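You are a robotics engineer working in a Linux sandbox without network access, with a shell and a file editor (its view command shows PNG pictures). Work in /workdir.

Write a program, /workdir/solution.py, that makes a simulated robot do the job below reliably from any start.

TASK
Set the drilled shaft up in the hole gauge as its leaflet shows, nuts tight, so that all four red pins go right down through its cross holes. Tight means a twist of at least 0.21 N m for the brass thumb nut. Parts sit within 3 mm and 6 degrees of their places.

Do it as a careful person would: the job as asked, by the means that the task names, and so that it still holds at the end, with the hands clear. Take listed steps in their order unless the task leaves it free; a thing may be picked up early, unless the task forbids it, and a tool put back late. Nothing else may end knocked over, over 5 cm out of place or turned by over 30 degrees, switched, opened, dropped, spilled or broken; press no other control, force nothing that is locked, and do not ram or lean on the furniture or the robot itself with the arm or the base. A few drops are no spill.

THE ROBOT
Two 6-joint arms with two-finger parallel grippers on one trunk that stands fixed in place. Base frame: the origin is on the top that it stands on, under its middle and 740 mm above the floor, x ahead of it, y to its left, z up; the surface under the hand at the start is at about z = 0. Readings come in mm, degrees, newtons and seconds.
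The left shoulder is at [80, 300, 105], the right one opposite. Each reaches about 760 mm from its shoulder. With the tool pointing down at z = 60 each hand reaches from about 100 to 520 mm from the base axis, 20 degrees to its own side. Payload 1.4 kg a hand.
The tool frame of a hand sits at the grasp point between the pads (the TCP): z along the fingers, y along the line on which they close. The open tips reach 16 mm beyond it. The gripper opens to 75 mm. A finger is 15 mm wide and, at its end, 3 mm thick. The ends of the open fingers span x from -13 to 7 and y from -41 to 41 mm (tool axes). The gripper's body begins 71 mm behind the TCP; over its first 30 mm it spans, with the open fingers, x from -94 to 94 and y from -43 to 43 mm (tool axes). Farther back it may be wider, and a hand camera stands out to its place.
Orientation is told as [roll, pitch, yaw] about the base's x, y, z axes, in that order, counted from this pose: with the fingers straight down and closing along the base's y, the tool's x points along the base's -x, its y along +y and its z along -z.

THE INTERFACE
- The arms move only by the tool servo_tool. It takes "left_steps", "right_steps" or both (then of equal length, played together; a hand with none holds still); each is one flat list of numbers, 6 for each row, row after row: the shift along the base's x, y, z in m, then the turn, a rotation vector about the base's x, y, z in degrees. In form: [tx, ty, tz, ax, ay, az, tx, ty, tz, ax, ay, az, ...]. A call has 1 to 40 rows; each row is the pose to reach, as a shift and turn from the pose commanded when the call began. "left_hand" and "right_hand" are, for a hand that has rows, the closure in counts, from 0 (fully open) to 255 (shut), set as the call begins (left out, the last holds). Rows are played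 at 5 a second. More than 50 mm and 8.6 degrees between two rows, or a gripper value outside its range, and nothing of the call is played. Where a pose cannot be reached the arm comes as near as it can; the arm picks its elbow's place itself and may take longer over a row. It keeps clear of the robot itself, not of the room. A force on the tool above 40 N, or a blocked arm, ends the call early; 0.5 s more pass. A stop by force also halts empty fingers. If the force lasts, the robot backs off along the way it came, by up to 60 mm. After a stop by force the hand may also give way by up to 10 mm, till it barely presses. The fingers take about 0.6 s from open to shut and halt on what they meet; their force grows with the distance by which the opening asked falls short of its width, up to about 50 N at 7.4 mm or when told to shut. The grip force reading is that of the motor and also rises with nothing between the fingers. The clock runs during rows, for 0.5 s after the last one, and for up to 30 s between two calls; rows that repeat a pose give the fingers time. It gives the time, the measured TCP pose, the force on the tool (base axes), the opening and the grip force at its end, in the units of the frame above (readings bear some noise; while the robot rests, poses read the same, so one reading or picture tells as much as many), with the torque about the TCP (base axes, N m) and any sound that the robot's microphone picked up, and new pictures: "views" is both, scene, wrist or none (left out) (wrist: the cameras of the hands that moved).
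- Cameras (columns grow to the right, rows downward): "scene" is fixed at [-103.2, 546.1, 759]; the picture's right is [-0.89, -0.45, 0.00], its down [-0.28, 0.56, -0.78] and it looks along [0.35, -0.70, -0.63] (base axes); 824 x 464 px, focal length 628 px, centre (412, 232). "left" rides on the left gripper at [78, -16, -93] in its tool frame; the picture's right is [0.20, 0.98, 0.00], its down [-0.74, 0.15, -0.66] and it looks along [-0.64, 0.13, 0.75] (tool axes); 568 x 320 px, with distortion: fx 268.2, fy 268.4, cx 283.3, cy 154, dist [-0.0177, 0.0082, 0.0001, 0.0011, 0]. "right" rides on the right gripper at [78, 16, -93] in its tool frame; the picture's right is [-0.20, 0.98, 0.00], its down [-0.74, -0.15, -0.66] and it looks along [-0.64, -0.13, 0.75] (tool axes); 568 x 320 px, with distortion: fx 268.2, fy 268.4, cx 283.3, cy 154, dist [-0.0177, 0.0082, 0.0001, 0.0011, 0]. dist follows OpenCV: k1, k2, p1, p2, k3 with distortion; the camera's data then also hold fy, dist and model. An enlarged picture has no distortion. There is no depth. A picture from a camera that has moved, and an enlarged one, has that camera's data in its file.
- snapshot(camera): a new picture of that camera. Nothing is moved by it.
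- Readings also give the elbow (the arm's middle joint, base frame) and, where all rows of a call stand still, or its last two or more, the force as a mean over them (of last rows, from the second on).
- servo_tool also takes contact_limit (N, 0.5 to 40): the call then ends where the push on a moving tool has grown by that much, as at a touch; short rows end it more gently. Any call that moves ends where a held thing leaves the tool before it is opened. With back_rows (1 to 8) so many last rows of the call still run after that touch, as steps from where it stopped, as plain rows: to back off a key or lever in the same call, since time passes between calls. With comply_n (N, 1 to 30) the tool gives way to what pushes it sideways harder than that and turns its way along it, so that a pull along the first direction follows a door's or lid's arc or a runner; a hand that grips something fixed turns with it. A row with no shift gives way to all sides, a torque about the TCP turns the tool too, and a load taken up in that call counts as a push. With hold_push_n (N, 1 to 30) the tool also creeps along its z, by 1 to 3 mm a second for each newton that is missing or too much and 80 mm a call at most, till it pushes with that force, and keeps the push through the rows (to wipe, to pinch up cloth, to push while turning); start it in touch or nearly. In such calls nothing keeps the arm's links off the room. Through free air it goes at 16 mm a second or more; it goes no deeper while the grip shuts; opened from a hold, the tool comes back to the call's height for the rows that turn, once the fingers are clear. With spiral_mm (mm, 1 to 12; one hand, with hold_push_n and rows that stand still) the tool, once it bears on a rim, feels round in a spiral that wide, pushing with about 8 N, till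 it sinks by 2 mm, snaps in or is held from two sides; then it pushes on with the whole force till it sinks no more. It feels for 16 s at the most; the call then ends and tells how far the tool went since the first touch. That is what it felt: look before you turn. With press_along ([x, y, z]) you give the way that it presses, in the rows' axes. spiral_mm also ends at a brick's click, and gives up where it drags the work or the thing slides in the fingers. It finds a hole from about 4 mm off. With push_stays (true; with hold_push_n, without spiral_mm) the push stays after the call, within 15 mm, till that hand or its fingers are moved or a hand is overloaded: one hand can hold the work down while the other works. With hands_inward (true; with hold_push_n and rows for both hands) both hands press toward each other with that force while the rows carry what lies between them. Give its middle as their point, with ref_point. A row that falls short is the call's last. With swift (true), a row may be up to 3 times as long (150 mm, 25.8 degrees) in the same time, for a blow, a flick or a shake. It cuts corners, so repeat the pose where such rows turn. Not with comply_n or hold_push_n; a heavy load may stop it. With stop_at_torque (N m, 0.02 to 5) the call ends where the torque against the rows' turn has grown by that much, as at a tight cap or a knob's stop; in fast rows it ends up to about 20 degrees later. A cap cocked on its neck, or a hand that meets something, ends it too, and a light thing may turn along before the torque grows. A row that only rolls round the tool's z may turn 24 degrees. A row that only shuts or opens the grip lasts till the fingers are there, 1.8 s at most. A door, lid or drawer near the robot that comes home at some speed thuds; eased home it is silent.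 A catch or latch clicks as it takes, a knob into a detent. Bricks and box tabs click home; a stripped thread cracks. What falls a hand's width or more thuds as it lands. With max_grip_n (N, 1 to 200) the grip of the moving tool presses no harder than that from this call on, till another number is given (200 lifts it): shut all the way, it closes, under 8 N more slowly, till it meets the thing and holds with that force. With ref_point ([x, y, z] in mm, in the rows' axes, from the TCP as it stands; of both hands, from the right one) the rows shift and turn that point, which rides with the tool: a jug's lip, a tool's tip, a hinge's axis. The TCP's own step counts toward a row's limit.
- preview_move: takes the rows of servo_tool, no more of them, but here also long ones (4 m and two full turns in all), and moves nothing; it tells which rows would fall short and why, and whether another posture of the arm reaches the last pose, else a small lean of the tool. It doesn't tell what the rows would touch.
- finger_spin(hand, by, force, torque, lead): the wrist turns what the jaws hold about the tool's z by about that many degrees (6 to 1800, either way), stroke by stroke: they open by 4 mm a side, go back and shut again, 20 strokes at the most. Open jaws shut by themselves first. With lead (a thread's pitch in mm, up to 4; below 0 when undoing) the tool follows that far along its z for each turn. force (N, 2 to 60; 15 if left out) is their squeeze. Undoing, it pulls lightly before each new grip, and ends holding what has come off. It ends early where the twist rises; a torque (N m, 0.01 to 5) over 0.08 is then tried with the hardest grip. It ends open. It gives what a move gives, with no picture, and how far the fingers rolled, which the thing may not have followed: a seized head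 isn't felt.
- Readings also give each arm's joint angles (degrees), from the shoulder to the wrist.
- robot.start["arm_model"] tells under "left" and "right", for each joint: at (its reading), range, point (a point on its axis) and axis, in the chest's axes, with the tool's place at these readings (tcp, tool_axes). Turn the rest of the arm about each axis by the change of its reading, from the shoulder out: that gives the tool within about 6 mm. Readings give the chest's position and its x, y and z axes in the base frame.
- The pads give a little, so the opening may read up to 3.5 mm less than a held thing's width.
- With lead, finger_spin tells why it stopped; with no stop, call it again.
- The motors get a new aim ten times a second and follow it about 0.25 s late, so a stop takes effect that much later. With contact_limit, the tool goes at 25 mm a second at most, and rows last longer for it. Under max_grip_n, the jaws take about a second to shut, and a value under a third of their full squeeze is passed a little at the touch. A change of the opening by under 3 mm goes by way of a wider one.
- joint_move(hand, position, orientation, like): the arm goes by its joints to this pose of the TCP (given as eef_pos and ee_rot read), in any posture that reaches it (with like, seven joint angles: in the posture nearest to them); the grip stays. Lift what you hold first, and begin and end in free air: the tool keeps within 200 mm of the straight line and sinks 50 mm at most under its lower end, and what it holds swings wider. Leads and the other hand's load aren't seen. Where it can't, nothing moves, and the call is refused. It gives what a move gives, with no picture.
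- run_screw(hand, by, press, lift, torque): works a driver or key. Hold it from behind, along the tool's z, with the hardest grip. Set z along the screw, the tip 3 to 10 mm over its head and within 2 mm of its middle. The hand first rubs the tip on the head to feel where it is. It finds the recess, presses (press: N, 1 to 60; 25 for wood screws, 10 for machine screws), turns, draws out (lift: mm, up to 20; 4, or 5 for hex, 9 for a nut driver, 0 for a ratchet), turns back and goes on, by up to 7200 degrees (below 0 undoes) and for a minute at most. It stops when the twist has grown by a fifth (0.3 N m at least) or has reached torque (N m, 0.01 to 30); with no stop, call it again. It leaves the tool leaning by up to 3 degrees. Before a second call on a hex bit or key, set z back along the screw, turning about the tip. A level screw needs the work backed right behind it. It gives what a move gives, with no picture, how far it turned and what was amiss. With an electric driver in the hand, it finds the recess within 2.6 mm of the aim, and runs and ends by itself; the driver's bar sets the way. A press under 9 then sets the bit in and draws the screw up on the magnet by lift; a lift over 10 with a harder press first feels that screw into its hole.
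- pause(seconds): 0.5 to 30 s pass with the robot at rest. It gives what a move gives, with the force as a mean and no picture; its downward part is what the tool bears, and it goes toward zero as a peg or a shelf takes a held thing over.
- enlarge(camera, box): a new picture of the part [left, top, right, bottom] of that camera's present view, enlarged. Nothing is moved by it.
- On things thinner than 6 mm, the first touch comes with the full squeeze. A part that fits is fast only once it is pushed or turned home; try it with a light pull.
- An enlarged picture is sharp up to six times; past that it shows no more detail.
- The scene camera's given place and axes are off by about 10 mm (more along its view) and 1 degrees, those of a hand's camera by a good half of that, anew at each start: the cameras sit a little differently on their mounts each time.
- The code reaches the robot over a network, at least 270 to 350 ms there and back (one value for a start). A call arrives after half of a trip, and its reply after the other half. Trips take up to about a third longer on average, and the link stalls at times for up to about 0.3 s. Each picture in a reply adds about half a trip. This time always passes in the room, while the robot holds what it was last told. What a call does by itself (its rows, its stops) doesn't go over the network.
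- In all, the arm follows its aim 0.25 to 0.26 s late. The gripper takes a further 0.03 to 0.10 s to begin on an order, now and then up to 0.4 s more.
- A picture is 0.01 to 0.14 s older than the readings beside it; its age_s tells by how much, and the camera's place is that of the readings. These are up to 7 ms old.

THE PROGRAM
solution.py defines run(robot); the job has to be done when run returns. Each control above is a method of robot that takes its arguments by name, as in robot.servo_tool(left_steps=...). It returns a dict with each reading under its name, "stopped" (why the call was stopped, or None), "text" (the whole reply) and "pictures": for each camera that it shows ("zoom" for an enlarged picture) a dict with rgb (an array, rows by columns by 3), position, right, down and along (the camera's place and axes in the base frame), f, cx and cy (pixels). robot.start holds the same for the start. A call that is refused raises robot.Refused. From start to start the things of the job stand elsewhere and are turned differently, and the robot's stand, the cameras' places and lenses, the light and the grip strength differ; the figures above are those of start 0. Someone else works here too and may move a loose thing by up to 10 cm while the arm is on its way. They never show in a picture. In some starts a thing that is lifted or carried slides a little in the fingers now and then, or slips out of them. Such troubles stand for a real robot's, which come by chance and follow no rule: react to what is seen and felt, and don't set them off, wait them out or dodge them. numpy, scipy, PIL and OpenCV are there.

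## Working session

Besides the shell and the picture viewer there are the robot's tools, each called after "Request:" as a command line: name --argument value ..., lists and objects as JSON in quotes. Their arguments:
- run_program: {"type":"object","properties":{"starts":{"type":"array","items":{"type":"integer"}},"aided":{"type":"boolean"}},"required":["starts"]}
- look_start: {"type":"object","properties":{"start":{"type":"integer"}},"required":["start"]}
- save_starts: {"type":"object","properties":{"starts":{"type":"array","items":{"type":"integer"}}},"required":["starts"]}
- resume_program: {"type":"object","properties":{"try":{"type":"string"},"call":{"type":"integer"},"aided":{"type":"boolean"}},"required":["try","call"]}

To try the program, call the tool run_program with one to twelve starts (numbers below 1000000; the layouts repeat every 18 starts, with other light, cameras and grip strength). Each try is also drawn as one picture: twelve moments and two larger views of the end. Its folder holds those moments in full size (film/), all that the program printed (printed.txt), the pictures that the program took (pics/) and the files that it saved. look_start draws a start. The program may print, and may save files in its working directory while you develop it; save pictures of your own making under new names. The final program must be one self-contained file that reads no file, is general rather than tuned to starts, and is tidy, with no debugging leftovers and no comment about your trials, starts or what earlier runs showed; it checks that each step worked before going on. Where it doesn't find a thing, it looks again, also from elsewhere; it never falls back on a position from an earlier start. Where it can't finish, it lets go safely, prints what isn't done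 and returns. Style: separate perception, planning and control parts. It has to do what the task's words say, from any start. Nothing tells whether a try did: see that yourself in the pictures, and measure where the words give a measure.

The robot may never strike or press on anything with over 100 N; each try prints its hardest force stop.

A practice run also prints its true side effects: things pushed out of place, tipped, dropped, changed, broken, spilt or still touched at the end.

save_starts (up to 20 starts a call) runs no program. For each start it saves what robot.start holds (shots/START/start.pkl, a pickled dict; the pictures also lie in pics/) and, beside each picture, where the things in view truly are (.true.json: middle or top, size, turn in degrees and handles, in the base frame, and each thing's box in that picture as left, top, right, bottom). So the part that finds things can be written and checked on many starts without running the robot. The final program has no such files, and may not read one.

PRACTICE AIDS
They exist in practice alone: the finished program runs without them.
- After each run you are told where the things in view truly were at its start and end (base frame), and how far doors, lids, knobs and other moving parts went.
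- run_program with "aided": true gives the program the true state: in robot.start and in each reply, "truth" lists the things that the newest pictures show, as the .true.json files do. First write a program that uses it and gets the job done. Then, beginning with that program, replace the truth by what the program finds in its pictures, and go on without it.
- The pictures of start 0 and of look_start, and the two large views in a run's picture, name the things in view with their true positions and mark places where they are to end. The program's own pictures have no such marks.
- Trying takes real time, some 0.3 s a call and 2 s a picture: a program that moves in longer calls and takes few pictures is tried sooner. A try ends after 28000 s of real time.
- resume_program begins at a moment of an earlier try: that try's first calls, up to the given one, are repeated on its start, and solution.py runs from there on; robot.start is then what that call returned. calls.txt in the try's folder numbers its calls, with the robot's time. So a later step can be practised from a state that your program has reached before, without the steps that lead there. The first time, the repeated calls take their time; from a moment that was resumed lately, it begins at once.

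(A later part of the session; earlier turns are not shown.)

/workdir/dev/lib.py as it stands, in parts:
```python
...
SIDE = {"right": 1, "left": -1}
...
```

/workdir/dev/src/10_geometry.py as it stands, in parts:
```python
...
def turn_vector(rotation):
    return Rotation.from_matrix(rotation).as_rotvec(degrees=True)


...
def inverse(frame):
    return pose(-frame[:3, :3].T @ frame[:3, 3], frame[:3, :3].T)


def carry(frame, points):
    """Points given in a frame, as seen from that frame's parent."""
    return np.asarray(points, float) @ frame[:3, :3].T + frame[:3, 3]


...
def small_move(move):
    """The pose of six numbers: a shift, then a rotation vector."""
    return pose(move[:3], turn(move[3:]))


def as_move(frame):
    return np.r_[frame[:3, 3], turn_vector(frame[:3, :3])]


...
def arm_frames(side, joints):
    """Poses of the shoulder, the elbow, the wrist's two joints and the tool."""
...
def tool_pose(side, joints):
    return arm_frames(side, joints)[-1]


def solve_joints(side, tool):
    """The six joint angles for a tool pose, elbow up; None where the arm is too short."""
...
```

View /workdir/pics/a.png

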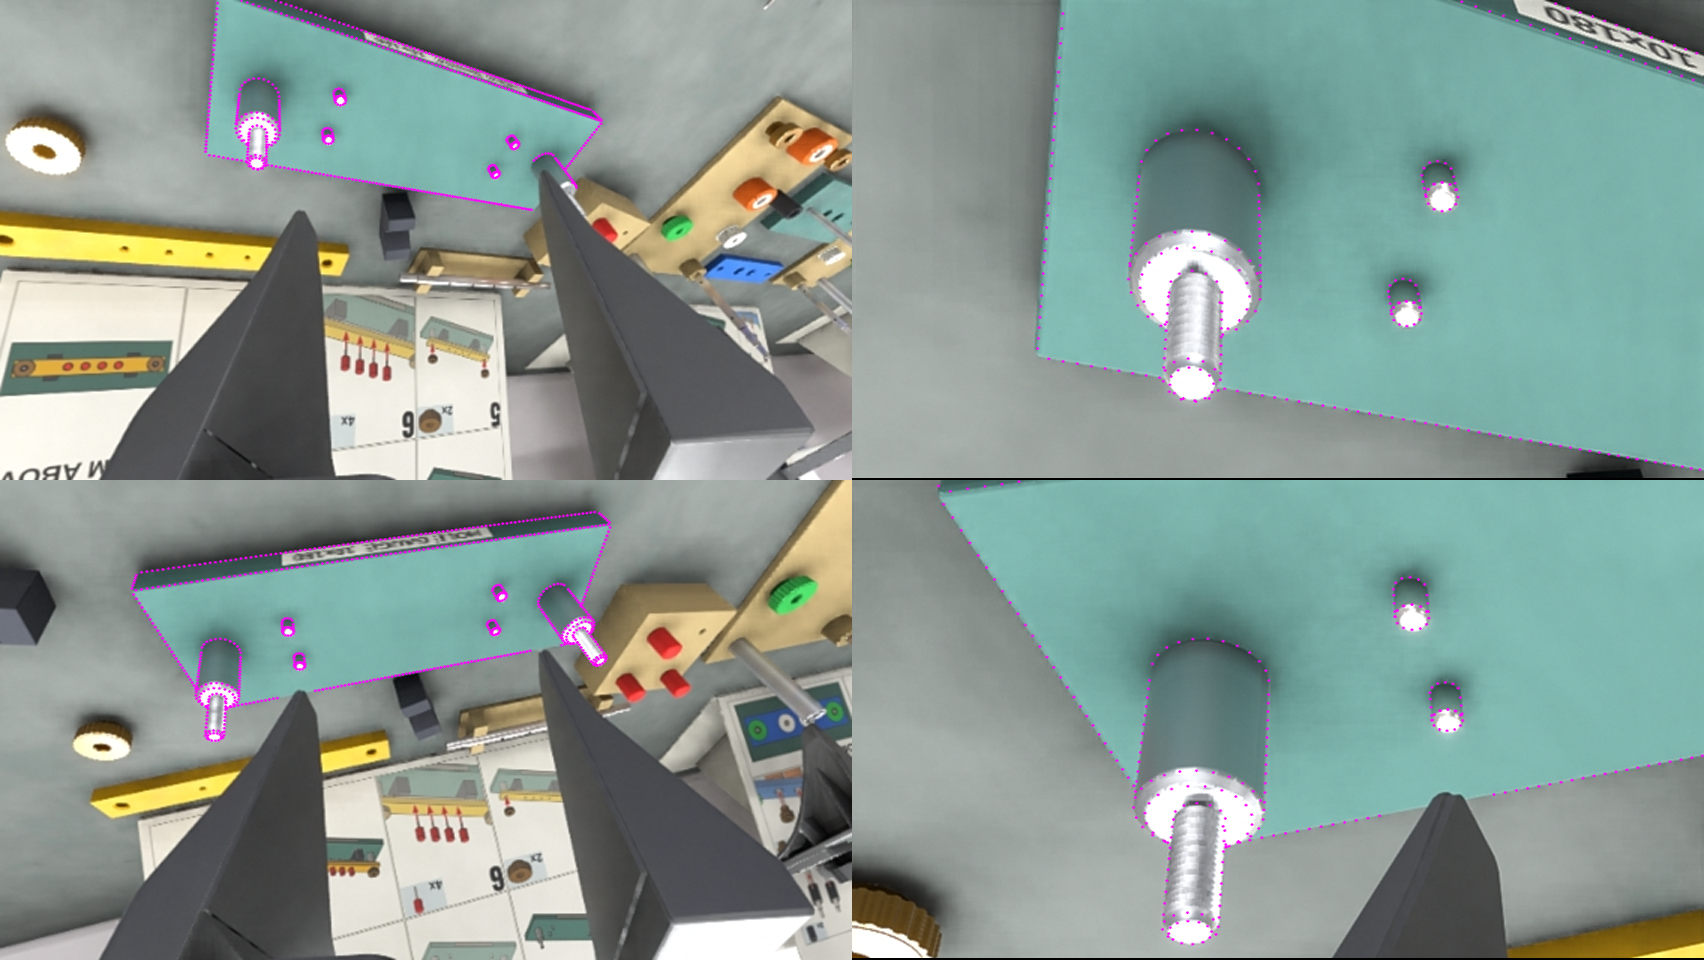

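```bash
cd /workdir/dev; cat > t_arm.py <<'EOF'
from dbg import *
import t_base
fpar,mounts=pickle.load(open('finger.pkl','rb'))
obs=[o for o in pickle.load(open('baseobs.pkl','rb')) if o['fit'].score>.8]
MOUNT={'right':small_move([77.9,15.75,-93.5,-29.44,-36.2,96.93]),'left':small_move([77.7,-16.25,-94.7,-34.25,-27.9,74.75])}
def axes(h,q):
    s=SIDE[h];fr=arm_frames(h,q)
    R5=fr[2][:3,:3]
    return [(np.array([60,-300*s,0.]),s*Z),(fr[0][:3,3],fr[0][:3,1]),(fr[1][:3,3],fr[1][:3,1]),(fr[2][:3,3],fr[2][:3,1]),(fr[3][:3,3],-s*R5[:,0]),(fr[3][:3,3],-s*fr[3][:3,2])],fr
def grav(h,q):
    ax,fr=axes(h,q)
    coms=[(1,1.47,carry(fr[0],(0,0,132))),(2,.98,carry(fr[1],(120,0,54))),(3,.47,carry(fr[2],(0,0,-50))),(4,.4,carry(fr[3],(0,0,0))),(5,.8,carry(fr[3],(0,0,-75)))]
    return np.array([sum(m*9.81e-3*np.cross(c-p,-Z)@a for k,m,c in coms if k>=j) for j,(p,a) in enumerate(ax)])
if __name__=='__main__':
 for key in sorted({(o['s'],o['h']) for o in obs}):
    O=[o for o in obs if (o['s'],o['h'])==key];h=key[1]
    for o in O:
        o['cam']=o['B']@inverse(o['T']);o['qa']=solve_joints(h,o['tool']);o['qb']=solve_joints(h,o['told']@inverse(MOUNT[h]))
        o['qt']=solve_joints(h,o['cam']@inverse(mounts[key]));o['g']=grav(h,o['qb'])
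    print(key,len(O))
    e=np.array([np.r_[(o['cam']@inverse(mounts[key]))[:3,3]-o['tool'][:3,3],turn_vector((o['cam']@inverse(mounts[key]))[:3,:3]@o['tool'][:3,:3].T)] for o in O]);print('  tool err',e.mean(0),e.std(0))
    e=np.array([o['qt']-o['qb'] for o in O]);print('  joint err',e.mean(0),e.std(0))
    if key in((4,'right'),):
        for o in O: print('     ',o['qb'],o['qt']-o['qb'],o['g'],solve_joints(h,o['cmd'])-o['qb'])
    for src in ('qa','qb'):
      for mode in (0,1):
        def res(x,w=True):
            r=[]
            for o in O:
                q=o[src]+x[:6]+mode*x[6:12]*o['g']
                cam=tool_pose(h,q)@mounts[key]@small_move(x[12:18]);B=o['B']@small_move(x[18:24]*[1,1,1,0,0,1])
                T=inverse(cam)@B
                r.append(np.r_[as_move(inverse(o['T'])@T)])
            r=np.array(r)
            return np.r_[(r/[.5,.5,.5,.15,.15,.15]).ravel(),x/np.r_[[2]*6,[1]*6,[1]*3,[.3]*3,[2,2,3,1,1,.1]]] if w else r
        s=least_squares(res,np.zeros(24));print('  ',src,mode,'rms',res(s.x,False).std(0),'off',s.x[:6],'sag',s.x[6:12],'mnt',s.x[12:18],'B',s.x[18:21])
EOF
python3 t_arm.py
```

```text
(0, 'right') 36
  tool err [-3.47  0.64 -0.98 -1.53 -0.43  2.09] [1.63 1.14 1.78 0.27 0.41 0.3 ]
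  joint err [ 0.95 -1.35  1.01 -0.01  1.19 -1.24] [1.12 0.56 0.45 0.44 0.54 1.25]
   qa 0 rms [0.71 0.77 0.77 0.32 0.31 0.21] off [ 0.69 -0.45 -0.19  0.05  1.29 -1.69] sag [ 0. -0. -0. -0. -0. -0.] mnt [-0.36 -0.51 -0.69 -0.08  0.11  0.12] B [2.34 2.16 2.87]
   qa 1 rms [0.67 0.64 0.84 0.26 0.24 0.2 ] off [ 0.62 -0.8  -1.15 -0.91  1.24 -1.73] sag [-0.    0.1   0.37  0.05 -1.37  0.  ] mnt [-0.19  1.95 -3.57 -0.07  0.11  0.07] B [2.18 1.94 2.46]
   qb 0 rms [0.72 0.8  0.8  0.33 0.3  0.2 ] off [ 0.67 -0.41 -0.25  0.11  1.27 -1.65] sag [-0.  0. -0. -0.  0.  0.] mnt [-0.87 -0.67 -1.05 -0.    0.07  0.21] B [1.82 2.91 3.  ]
   qb 1 rms [0.68 0.63 0.87 0.26 0.24 0.19] off [ 0.59 -0.81 -1.18 -0.99  1.22 -1.7 ] sag [-0.    0.11  0.39  0.11 -1.34  0.  ] mnt [-0.7   1.74 -3.89  0.01  0.06  0.16] B [1.67 2.65 1.96]
(4, 'left') 21
  tool err [-8.81 -7.98  0.86 -2.38 -1.14  0.51] [2.19 1.96 1.39 0.34 0.65 0.19]
  joint err [ 1.81 -1.88  2.49 -3.21  0.4   2.37] [0.45 0.77 0.74 0.64 0.35 0.46]
   qa 0 rms [0.61 0.91 0.75 0.22 0.16 0.18] off [-0.39  0.16 -0.38 -2.51 -0.57  0.07] sag [-0. -0.  0.  0. -0.  0.] mnt [-0.17 -1.07 -2.43 -0.2   0.05  0.13] B [ 1.91 13.34  3.3 ]
   qa 1 rms [0.6  0.88 0.74 0.17 0.15 0.19] off [-0.4  -0.97 -1.   -2.44 -0.56  0.07] sag [ 0.    0.07  0.23 -0.27  0.96 -0.  ] mnt [-0.22 -1.55 -1.91 -0.19  0.04  0.14] B [-0.33 11.96  2.81]
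   qb 0 rms [0.66 1.   0.75 0.21 0.16 0.17] off [-0.48  0.21 -0.33 -2.68 -0.51  0.  ] sag [-0.  0. -0. -0.  0.  0.] mnt [-0.24 -0.87 -3.36 -0.12  0.04  0.15] B [ 2.   13.42  3.46]
   qb 1 rms [0.65 0.97 0.72 0.17 0.16 0.18] off [-0.5  -0.76 -1.33 -2.53 -0.5  -0.  ] sag [-0.    0.06  0.26 -0.24  0.97 -0.  ] mnt [-0.28 -1.58 -2.56 -0.11  0.03  0.15] B [ 0.16 12.3   2.97]
(4, 'right') 36
  tool err [-1.38 -3.25 -1.57 -0.82 -0.05 -0.7 ] [1.03 1.23 1.06 0.21 0.39 0.17]
  joint err [ 0.19 -0.23  0.37  0.33  0.89  0.76] [0.31 0.46 0.61 0.37 0.2  0.3 ]
      [ 50.48 -11.98 106.7   67.5   89.45  -3.92] [ 0.21 -0.41  0.66  0.3   1.17  0.91] [ 0.    3.97  5.79  0.52  0.01 -0.  ] [ 0.31 -0.19  0.42 -0.62 -0.19 -0.15]
      [40.49 -4.18 99.64 74.78 85.19 37.6 ] [ 0.55 -0.48  0.59  0.18  1.09  0.98] [0.   4.93 5.57 0.29 0.05 0.  ] [-0.22  0.33 -0.6   0.36 -0.47  0.65]
      [ 35.73 -20.98 117.41  63.62  79.71   0.53] [ 0.03 -0.93  1.3  -0.32  0.75  0.33] [0.   2.74 5.88 0.57 0.1  0.  ] [-0.45 -0.34  0.34 -0.31 -0.45 -0.54]
      [ 35.62  -2.4  100.14  72.44  76.15   1.3 ] [ 0.06 -0.58  0.72  0.03  0.88  0.51] [0.   5.24 5.61 0.29 0.14 0.  ] [-0.28  0.57 -0.97  0.72 -0.6   0.22]
      [ 48.83  -9.61 107.44  64.    90.16  89.58] [ 0.3  -0.28  0.51  0.29  0.92  0.82] [ 0.    4.39  5.85  0.53 -0.    0.  ] [ 0.38 -0.61  0.69 -0.76  0.33  0.61]
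      [ 50.13 -25.96 121.73  60.91  93.62  -0.6 ] [-0.17 -0.73  1.04 -0.03  0.61  0.34] [ 0.    2.12  5.96  0.67 -0.03 -0.  ] [ 0.17 -0.29  0.32 -0.52  0.24 -0.4 ]
      [ 61.19 -12.56 107.19  70.56 103.99  99.35] [ 0.68 -0.41  0.82  0.19  1.11  1.16] [ 0.    3.79  5.7   0.43 -0.14 -0.  ] [ 0.49  0.25 -0.61  0.18  0.65  0.68]
      [ 45.92 -10.06 106.1   68.61  86.77  31.66] [ 0.56 -0.66  0.85  0.09  1.17  0.92] [ 0.    4.21  5.74  0.45  0.03 -0.  ] [-0.38  0.26 -0.54 -0.44 -0.58 -0.44]
      [48.61  2.64 93.2  78.19 92.56 43.23] [ 0.22 -0.38  0.6   0.16  0.93  1.  ] [ 0.    5.87  5.47  0.18 -0.03  0.  ] [ 0.35  0.54 -0.97  0.76  0.6   0.59]
      [ 36.72  -8.02 104.97  69.79  76.57 -29.41] [ 0.21 -0.17 -0.06  0.95  1.08  0.79] [ 0.    4.47  5.7   0.38  0.13 -0.  ] [-0.35 -0.34  0.29 -0.38 -0.43 -0.53]
      [ 58.5   -3.28 103.36  70.15 104.26  84.49] [ 0.54 -0.01  0.52  0.28  1.12  1.27] [ 0.    5.13  5.63  0.28 -0.14 -0.  ] [ 0.58  0.55 -0.7   0.3   0.56  0.66]
      [ 46.35  -7.46 109.37  59.79  86.25  36.05] [ 0.46 -0.45  0.77  0.1   1.15  0.77] [ 0.    4.76  5.9   0.53  0.04 -0.  ] [-0.13 -0.73  0.6  -0.56 -0.41 -0.12]
      [ 32.95   0.94  95.16  80.25  79.09 -73.7 ] [-0.35  0.56 -0.73  1.04  0.62  0.15] [ 0.    5.55  5.4   0.11  0.11 -0.  ] [-0.11  0.83 -1.25  0.77 -0.19 -0.2 ]
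      [ 62.2  -13.75 113.91  65.78 105.9  -16.85] [ 0.22 -0.33  0.62  0.4   1.02  0.91] [ 0.    3.67  5.76  0.41 -0.16 -0.  ] [ 0.42 -0.21  0.03  0.09  0.77  0.65]
      [ 44.08  10.7   87.84  79.78  89.8  105.27] [ 0.67  0.58 -0.7   0.79  1.03  1.21] [0.   7.01 5.38 0.05 0.   0.  ] [-0.24  0.66 -0.92  0.52 -0.4   0.43]
      [ 49.58  -9.98 102.12  76.05  92.98 -29.16] [-0.02 -0.25  0.28  0.56  0.76  0.73] [ 0.    4.05  5.57  0.35 -0.03 -0.  ] [ 0.22 -0.46  0.61 -0.65  0.44 -0.26]
      [32.47  3.96 94.86 76.23 75.61 41.98] [ 0.3  -0.52  0.5   0.1   0.96  0.71] [ 0.    6.09  5.48  0.14  0.15 -0.  ] [-0.19  0.42 -0.6   0.17 -0.61  0.38]
      [ 24.85 -22.9  117.29  64.6   71.63 106.82] [ 0.66  0.76 -1.    1.12  0.97  1.09] [0.   2.45 5.86 0.6  0.17 0.  ] [ 0.22 -0.33  0.5  -0.86 -0.34  0.95]
      [23.72  6.71 91.66 80.76 66.72 64.11] [ 0.13  0.21 -0.41  0.64  0.68  0.68] [ 0.    6.38  5.36  0.03  0.23 -0.  ] [-0.23  0.3  -0.41  0.27 -0.49 -0.26]
      [ 33.4    3.04  97.21  74.9   73.34 -74.78] [-0.71  0.59 -0.46  0.88  0.37  0.08] [0.   5.96 5.49 0.14 0.17 0.  ] [ 0.17 -0.45  0.23 -0.39  0.47 -0.44]
      [23.35  9.73 96.54 75.13 67.48 70.73] [ 0.34  0.41 -0.78  0.8   0.84  0.88] [ 0.    6.82  5.34 -0.04  0.23  0.  ] [-0.02  0.38 -0.53  0.12 -0.54  0.83]
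      [ 27.28  -6.32 100.73  78.3   74.13 -27.95] [-0.18 -0.58  0.62  0.04  0.82  0.66] [0.   4.51 5.48 0.21 0.16 0.  ] [ 0.2  -0.59  0.38  0.41  0.46 -0.29]
      [ 35.72 -22.07 117.94  62.42  78.    22.13] [ 0.07 -0.7   0.78  0.21  0.94  0.69] [ 0.    2.62  5.91  0.62  0.11 -0.  ] [ 0.23 -0.23  0.26 -0.31  0.22  0.31]
      [ 58.7    5.69  93.24  78.9  102.67   8.87] [ 0.13 -0.38  0.73  0.    0.88  1.  ] [ 0.    6.27  5.4   0.06 -0.13  0.  ] [ 0.14  0.63 -0.98  0.54  0.41 -0.47]
      [ 56.19 -18.52 113.61  64.82  96.54 -12.97] [ 0.74 -0.49  0.65  0.47  1.29  1.07] [ 0.    3.07  5.86  0.58 -0.06  0.  ] [-0.3   0.1   0.04 -0.29 -0.29 -0.21]
      [ 18.11  -7.84 106.59  76.06  64.7  -42.49] [-0.01 -0.54  0.59  0.    0.78  0.47] [ 0.    4.29  5.48  0.15  0.25 -0.  ] [-0.28  0.39 -0.92  0.71 -0.5  -0.14]
      [ 45.54 -25.54 120.87  59.7   86.86  20.53] [ 0.15 -0.6   0.73  0.32  0.94  0.73] [ 0.    2.22  6.    0.71  0.03 -0.  ] [ 0.52  0.05  0.15 -0.29  0.77  0.59]
      [ 61.19   9.26  91.98  82.16 106.2  -33.92] [-0.1   0.11  0.02  0.27  0.74  0.91] [ 0.    6.67  5.26 -0.1  -0.16  0.  ] [ 0.03  0.54 -0.74  0.33  0.6  -0.62]
      [ 40.89  -1.47 101.04  69.64  79.99 -38.58] [-0.12 -0.46  1.11 -0.5   0.61  0.13] [0.   5.43 5.66 0.32 0.1  0.  ] [-0.22 -0.36  0.35 -0.43 -0.35 -0.42]
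      [ 65.84   2.44  97.82  73.63 109.71  88.6 ] [0.4  0.28 0.38 0.34 0.95 1.14] [ 0.    5.9   5.53  0.18 -0.2  -0.  ] [ 0.5   0.33 -0.63  0.39  0.5   0.42]
      [30.32  7.99 88.9  82.11 74.21 37.82] [ 0.46 -0.13 -0.    0.3   1.07  1.09] [ 0.    6.56  5.34  0.03  0.16 -0.  ] [-0.38  0.71 -0.72  0.47 -0.46 -0.4 ]
      [ 52.57 -24.71 118.52  66.02  97.24  -4.5 ] [-0.09 -0.73  0.89  0.19  0.7   0.48] [ 0.    2.17  5.84  0.58 -0.07 -0.  ] [ 0.44 -0.39  0.65 -0.72  0.54 -0.23]
      [ 45.18 -10.55 105.21  73.25  90.12 -25.56] [ 0.32 -0.65  0.77  0.18  0.97  0.69] [ 0.    4.02  5.63  0.35 -0.    0.  ] [-0.13  0.54 -0.76  0.44 -0.15 -0.13]
      [ 23.99   1.65  99.32  74.21  67.84 110.63] [ 0.17  0.83 -1.04  1.08  0.53  0.73] [0.   5.75 5.5  0.14 0.22 0.  ] [ 0.02  0.07 -0.18 -0.33 -0.61  0.95]
      [ 35.53   1.62 101.12  66.46  74.97  50.06] [-0.01 -0.32  0.42  0.22  0.96  0.81] [0.   5.93 5.68 0.31 0.15 0.  ] [ 0.41 -0.    0.26 -0.34  0.39 -0.35]
      [ 54.64 -21.79 118.95  57.76  93.11  15.45] [-0.01 -0.6   0.92  0.17  0.72  0.49] [ 0.    2.78  6.03  0.72 -0.03 -0.  ] [ 0.4  -0.3   0.41 -0.36  0.62 -0.35]
   qa 0 rms [0.68 0.63 0.67 0.2  0.18 0.18] off [-0.26 -0.27 -0.48  1.39  0.51  0.36] sag [-0.  0.  0. -0.  0. -0.] mnt [ 0.2   0.7  -3.49 -0.3  -0.05 -0.11] B [ 1.87 -1.27  7.52]
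   qa 1 rms [0.62 0.62 0.64 0.21 0.17 0.18] off [-0.27 -0.4  -1.92  1.02  0.53  0.35] sag [-0.    0.04  0.3   0.17  0.12 -0.  ] mnt [ 0.2  -0.38 -2.11 -0.28 -0.04 -0.1 ] B [ 1.29 -0.55  4.4 ]
   qb 0 rms [0.7  0.68 0.66 0.2  0.18 0.18] off [-0.28 -0.28 -0.55  1.39  0.58  0.3 ] sag [ 0. -0.  0.  0.  0.  0.] mnt [-0.08  0.23 -3.54 -0.23 -0.08 -0.07] B [ 2.51 -1.52  7.24]
   qb 1 rms [0.64 0.64 0.62 0.21 0.18 0.18] off [-0.28 -0.35 -2.11  0.91  0.61  0.28] sag [ 0.    0.04  0.33  0.15 -0.07  0.  ] mnt [-0.07 -0.76 -2.25 -0.21 -0.06 -0.06] B [ 1.68 -0.53  3.8 ]
(11, 'left') 24
  tool err [-6.97  0.12 -1.85 -1.44  1.37  2.67] [2.39 0.89 2.65 0.36 0.23 0.36]
  joint err [ 0.3  -1.48  2.42 -1.36 -1.21  3.4 ] [0.36 0.48 0.75 0.64 0.21 0.46]
   qa 0 rms [0.61 0.95 1.18 0.22 0.29 0.27] off [-1.08  0.25 -0.15 -0.56 -1.67  1.98] sag [-0.  0.  0. -0. -0. -0.] mnt [-0.08 -0.94 -2.29 -0.1   0.01  0.01] B [3.01 8.07 3.17]
   qa 1 rms [0.64 0.94 1.18 0.22 0.25 0.27] off [-1.07 -0.74 -1.36 -0.56 -1.65  2.  ] sag [ 0.    0.07  0.32 -0.45  0.34  0.  ] mnt [-0.17 -0.56 -2.71 -0.08  0.    0.02] B [1.3  6.94 3.37]
   qb 0 rms [0.62 0.96 1.21 0.23 0.28 0.27] off [-1.06  0.27 -0.02 -0.79 -1.7   2.  ] sag [-0.  0. -0.  0.  0.  0.] mnt [-0.19 -0.89 -2.83  0.01  0.    0.03] B [3.07 8.17 2.69]
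   qb 1 rms [0.63 0.96 1.21 0.23 0.25 0.27] off [-1.05 -0.83 -1.73 -0.73 -1.68  2.02] sag [-0.    0.08  0.4  -0.4   0.31  0.  ] mnt [-0.28 -0.49 -3.23  0.04 -0.    0.05] B [1.36 7.04 3.19]
(11, 'right') 36
  tool err [-4.65  3.13 -1.43  0.89 -1.    2.12] [2.15 0.94 1.8  0.56 0.71 0.25]
  joint err [ 0.97 -1.17  1.45 -1.34 -0.34 -1.12] [0.62 0.53 0.43 0.44 0.42 0.58]
   qa 0 rms [0.76 0.87 0.93 0.23 0.21 0.2 ] off [-1.38 -0.15  0.17 -0.96 -1.2  -3.48] sag [ 0.  0.  0. -0. -0.  0.] mnt [ 0.42  0.51 -3.73 -0.19  0.05 -0.17] B [4.91 8.06 4.89]
   qa 1 rms [0.66 0.82 0.91 0.23 0.21 0.2 ] off [-1.4  -0.26 -2.   -1.5  -1.16 -3.51] sag [ 0.    0.06  0.44  0.14 -0.15  0.  ] mnt [ 0.39 -0.56 -2.27 -0.16  0.06 -0.15] B [3.95 9.28 1.02]
   qb 0 rms [0.76 0.89 0.93 0.23 0.21 0.19] off [-1.43 -0.15  0.24 -0.99 -1.17 -3.51] sag [-0.  0. -0. -0. -0. -0.] mnt [ 0.05  0.44 -4.19 -0.12  0.01 -0.1 ] B [4.83 7.58 4.68]
   qb 1 rms [0.69 0.82 0.91 0.23 0.21 0.19] off [-1.43 -0.13 -2.34 -1.41 -1.13 -3.53] sag [ 0.    0.05  0.48  0.1  -0.08  0.  ] mnt [ 0.01 -0.93 -2.4  -0.1   0.03 -0.08] B [3.58 9.03 0.93]
(12, 'left') 21
  tool err [ 2.35 10.43 -5.06  2.27  1.33 -0.35] [1.44 2.41 2.08 0.48 0.42 0.2 ]
  joint err [-1.28  0.87 -0.    1.76 -0.24 -1.71] [0.32 0.79 1.27 0.98 0.24 0.41]
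   qa 0 rms [0.68 0.64 0.94 0.17 0.31 0.22] off [-0.42 -0.13  0.79  2.1  -0.02 -0.7 ] sag [ 0.  0.  0. -0.  0.  0.] mnt [ 0.29 -0.61 -1.48 -0.09 -0.04 -0.06] B [-0.62 -8.3   1.71]
   qa 1 rms [0.66 0.66 0.94 0.17 0.3  0.22] off [-0.42 -0.36 -1.22  2.23 -0.01 -0.71] sag [-0.    0.04  0.34 -0.14  0.01  0.  ] mnt [ 0.28 -0.71 -1.33 -0.07 -0.05 -0.06] B [-0.6  -8.21  1.85]
   qb 0 rms [0.66 0.58 0.95 0.15 0.31 0.21] off [-0.36 -0.06  0.89  1.87 -0.08 -0.62] sag [ 0.  0. -0. -0. -0.  0.] mnt [ 0.15 -0.32 -2.18  0.03 -0.08 -0.05] B [-0.49 -8.26  1.78]
   qb 1 rms [0.61 0.61 0.94 0.16 0.31 0.21] off [-0.37 -0.26 -1.66  2.05 -0.06 -0.63] sag [-0.    0.04  0.41 -0.1   0.05 -0.  ] mnt [ 0.14 -0.66 -1.74  0.05 -0.08 -0.05] B [-0.28 -7.99  1.79]
(12, 'right') 27
  tool err [ 1.25 -7.9  -4.32 -2.14  0.68 -1.02] [1.5  1.78 1.71 0.26 0.58 0.15]
  joint err [-0.81  0.56  0.02  1.63  0.95  0.14] [0.38 0.56 0.99 0.61 0.33 0.41]
   qa 0 rms [0.54 0.65 0.58 0.18 0.25 0.16] off [-0.34 -0.57  1.39  1.29  0.76  0.67] sag [-0. -0. -0. -0.  0.  0.] mnt [ 0.38 -0.25 -2.98 -0.32 -0.02 -0.12] B [ 1.93 -6.72  2.1 ]
   qa 1 rms [0.49 0.58 0.6  0.17 0.26 0.16] off [-0.28 -0.13  0.12  1.46  0.77  0.73] sag [-0.   -0.01  0.12  0.16 -0.33  0.  ] mnt [ 0.39 -0.91 -2.06 -0.33 -0.04 -0.14] B [ 0.38 -5.69  2.07]
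   qb 0 rms [0.55 0.63 0.61 0.18 0.25 0.16] off [-0.36 -0.55  1.45  1.31  0.8   0.68] sag [ 0.  0.  0. -0. -0.  0.] mnt [ 0.02 -0.12 -3.48 -0.24 -0.05 -0.06] B [ 1.74 -7.4   1.95]
   qb 1 rms [0.5  0.56 0.62 0.17 0.26 0.16] off [-0.3  -0.08  0.01  1.52  0.8   0.74] sag [-0.   -0.02  0.14  0.15 -0.28 -0.  ] mnt [ 0.03 -0.92 -2.43 -0.25 -0.08 -0.08] B [ 0.1  -6.32  1.87]
```

```bash
cd /workdir; ls; ls dev dev/src runs; wc -l dev/src/*.py dev/*.py; cat dev/src/00_head.py dev/src/10_geometry.py
```

```text
dev
pics
runs
shots
solution.py
start0
dev:
__pycache__
baseobs.pkl
build.py
dbg.py
exp.py
finger.pkl
kin.py
kin0.py
lib.py
mont.py
src
t_arm.py
t_base.py
t_finger.py
t_finger0.py

dev/src:
00_head.py
10_geometry.py
20_shape.py

runs:
002_start11
003_start11
004_start11
005_start0
005_start11
005_start12
005_start4
   14 dev/src/00_head.py
  148 dev/src/10_geometry.py
  265 dev/src/20_shape.py
    3 dev/build.py
   45 dev/dbg.py
   41 dev/exp.py
   43 dev/kin.py
   25 dev/kin0.py
  426 dev/lib.py
   12 dev/mont.py
   36 dev/t_arm.py
   52 dev/t_base.py
   35 dev/t_finger.py
   19 dev/t_finger0.py
 1164 total
"""Sets the drilled shaft up in the hole gauge, in the order of its leaflet.

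Lengths are in mm and angles in degrees, unless a name says otherwise. A pose is a 4 x 4 matrix.
"""
import itertools

import cv2
import numpy as np
from scipy.optimize import least_squares
from scipy.spatial import ConvexHull
from scipy.spatial.transform import Rotation

cv2.setNumThreads(1)


# ======================================================================================
# Geometry and kinematics
# ======================================================================================

X, Y, Z = np.eye(3)
DOWN = np.diag([-1.0, 1.0, -1.0])       # tool axes with the fingers straight down
JOINT_LOW = np.array([-148.0, -88.0, 2.0, -88.0, 2.0, -118.0])
JOINT_HIGH = np.array([173.0, 118.0, 175.0, 88.0, 178.0, 118.0])
SIDE = {"right": 1, "left": -1}


def rot_x(angle):
    c, s = np.cos(np.radians(angle)), np.sin(np.radians(angle))
    return np.array([[1, 0, 0], [0, c, -s], [0, s, c]])


def rot_y(angle):
    c, s = np.cos(np.radians(angle)), np.sin(np.radians(angle))
    return np.array([[c, 0, s], [0, 1, 0], [-s, 0, c]])


def rot_z(angle):
    c, s = np.cos(np.radians(angle)), np.sin(np.radians(angle))
    return np.array([[c, -s, 0], [s, c, 0], [0, 0, 1]])


def turn(vector):
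    """The rotation matrix of a rotation vector."""
    return cv2.Rodrigues(np.radians(np.asarray(vector, float)))[0]


def turn_vector(rotation):
    return Rotation.from_matrix(rotation).as_rotvec(degrees=True)


def unit(vector):
    vector = np.asarray(vector, float)
    return vector / np.maximum(np.linalg.norm(vector, axis=-1, keepdims=True), 1e-12)


def norm(vector):
    return float(np.linalg.norm(vector))


def angle_between(a, b):
    return float(np.degrees(np.arccos(np.clip(unit(a) @ unit(b), -1, 1))))


def swing(a, b):
    """The smallest rotation that takes direction a to direction b."""
    axis = np.cross(a, b)
    if norm(axis) < 1e-9:
        axis = np.cross(a, X if abs(unit(a)[0]) < 0.9 else Y)
    return turn(unit(axis) * angle_between(a, b))


def heading(vector):
    return float(np.degrees(np.arctan2(vector[1], vector[0])))


def pose(position=(0, 0, 0), rotation=None):
    result = np.eye(4)
    result[:3, 3] = position
    if rotation is not None:
        result[:3, :3] = rotation
    return result


def inverse(frame):
    return pose(-frame[:3, :3].T @ frame[:3, 3], frame[:3, :3].T)


def carry(frame, points):
    """Points given in a frame, as seen from that frame's parent."""
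    return np.asarray(points, float) @ frame[:3, :3].T + frame[:3, 3]


def shifted(frame, shift):
    return pose(shift) @ frame


def small_move(move):
    """The pose of six numbers: a shift, then a rotation vector."""
    return pose(move[:3], turn(move[3:]))


def as_move(frame):
    return np.r_[frame[:3, 3], turn_vector(frame[:3, :3])]


def blend(a, b, share):
    change = turn_vector(b[:3, :3] @ a[:3, :3].T)
    return pose(a[:3, 3] + share * (b[:3, 3] - a[:3, 3]), turn(share * change) @ a[:3, :3])


def spread(shift, angle, frame=None):
    """Covariance of a small move with these deviations along and about the axes of frame."""
    result = np.diag(np.r_[np.broadcast_to(shift, 3), np.broadcast_to(angle, 3)] ** 2.0)
    return result if frame is None else carry_spread(frame, result)


def carry_spread(frame, covariance):
    """A covariance of small moves of frame, told in the axes of that frame's parent."""
    rotation, (x, y, z) = frame[:3, :3], np.radians(frame[:3, 3])
    adjoint = np.zeros((6, 6))
    adjoint[:3, :3] = adjoint[3:, 3:] = rotation
    adjoint[:3, 3:] = np.array([[0, -z, y], [z, 0, -x], [-y, x, 0]]) @ rotation
    return adjoint @ covariance @ adjoint.T


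def arm_frames(side, joints):
    """Poses of the shoulder, the elbow, the wrist's two joints and the tool."""
    sign = SIDE[side]
    rotation = rot_z(sign * joints[0])
    position = np.array([60.0, -300.0 * sign, 105.0]) + 20 * rotation[:, 0]
    frames = []
    for step, link in ((rot_y(joints[1]), (0, 0, 264)), (rot_y(joints[2] - 90), (245, 0, 60)),
                       (rot_y(joints[3] - 90), (0, 0, -74)),
                       (rot_x(sign * (90 - joints[4])) @ rot_z(-sign * joints[5]), (-44, 0, -166.3))):
        rotation = rotation @ step
        frames.append(pose(position, rotation))
        position = position + rotation @ link
    return frames + [pose(position, rotation @ DOWN)]


def tool_pose(side, joints):
    return arm_frames(side, joints)[-1]


def solve_joints(side, tool):
    """The six joint angles for a tool pose, elbow up; None where the arm is too short."""
    sign = SIDE[side]
    wrist = carry(tool, (-44, 0, -166.3)) - (60, -300 * sign, 105)
    base = heading(wrist)
    m = rot_z(-base) @ tool[:3, :3] @ DOWN
    pitch, lean, roll = np.degrees([np.arctan2(m[0, 2], m[2, 2]), -np.arcsin(np.clip(m[1, 2], -1, 1)),
                                    np.arctan2(m[1, 0], m[1, 1])])
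    ahead, _, up = rot_z(-base) @ wrist - 20 * X + rot_y(pitch) @ (74 * Z)
    upper, fore = 264.0, np.hypot(245, 60)
    cosine = (ahead ** 2 + up ** 2 - upper ** 2 - fore ** 2) / (2 * upper * fore)
    if abs(cosine) > 1:
        return None
    bend = np.arccos(cosine)
    shoulder = np.degrees(np.arctan2(ahead, up) - np.arctan2(fore * np.sin(bend), upper + fore * cosine))
    elbow = np.degrees(bend + np.arctan2(60, 245))
    return np.array([sign * base, shoulder, elbow, pitch - shoulder - elbow + 180, 90 - sign * lean, -sign * roll])
```

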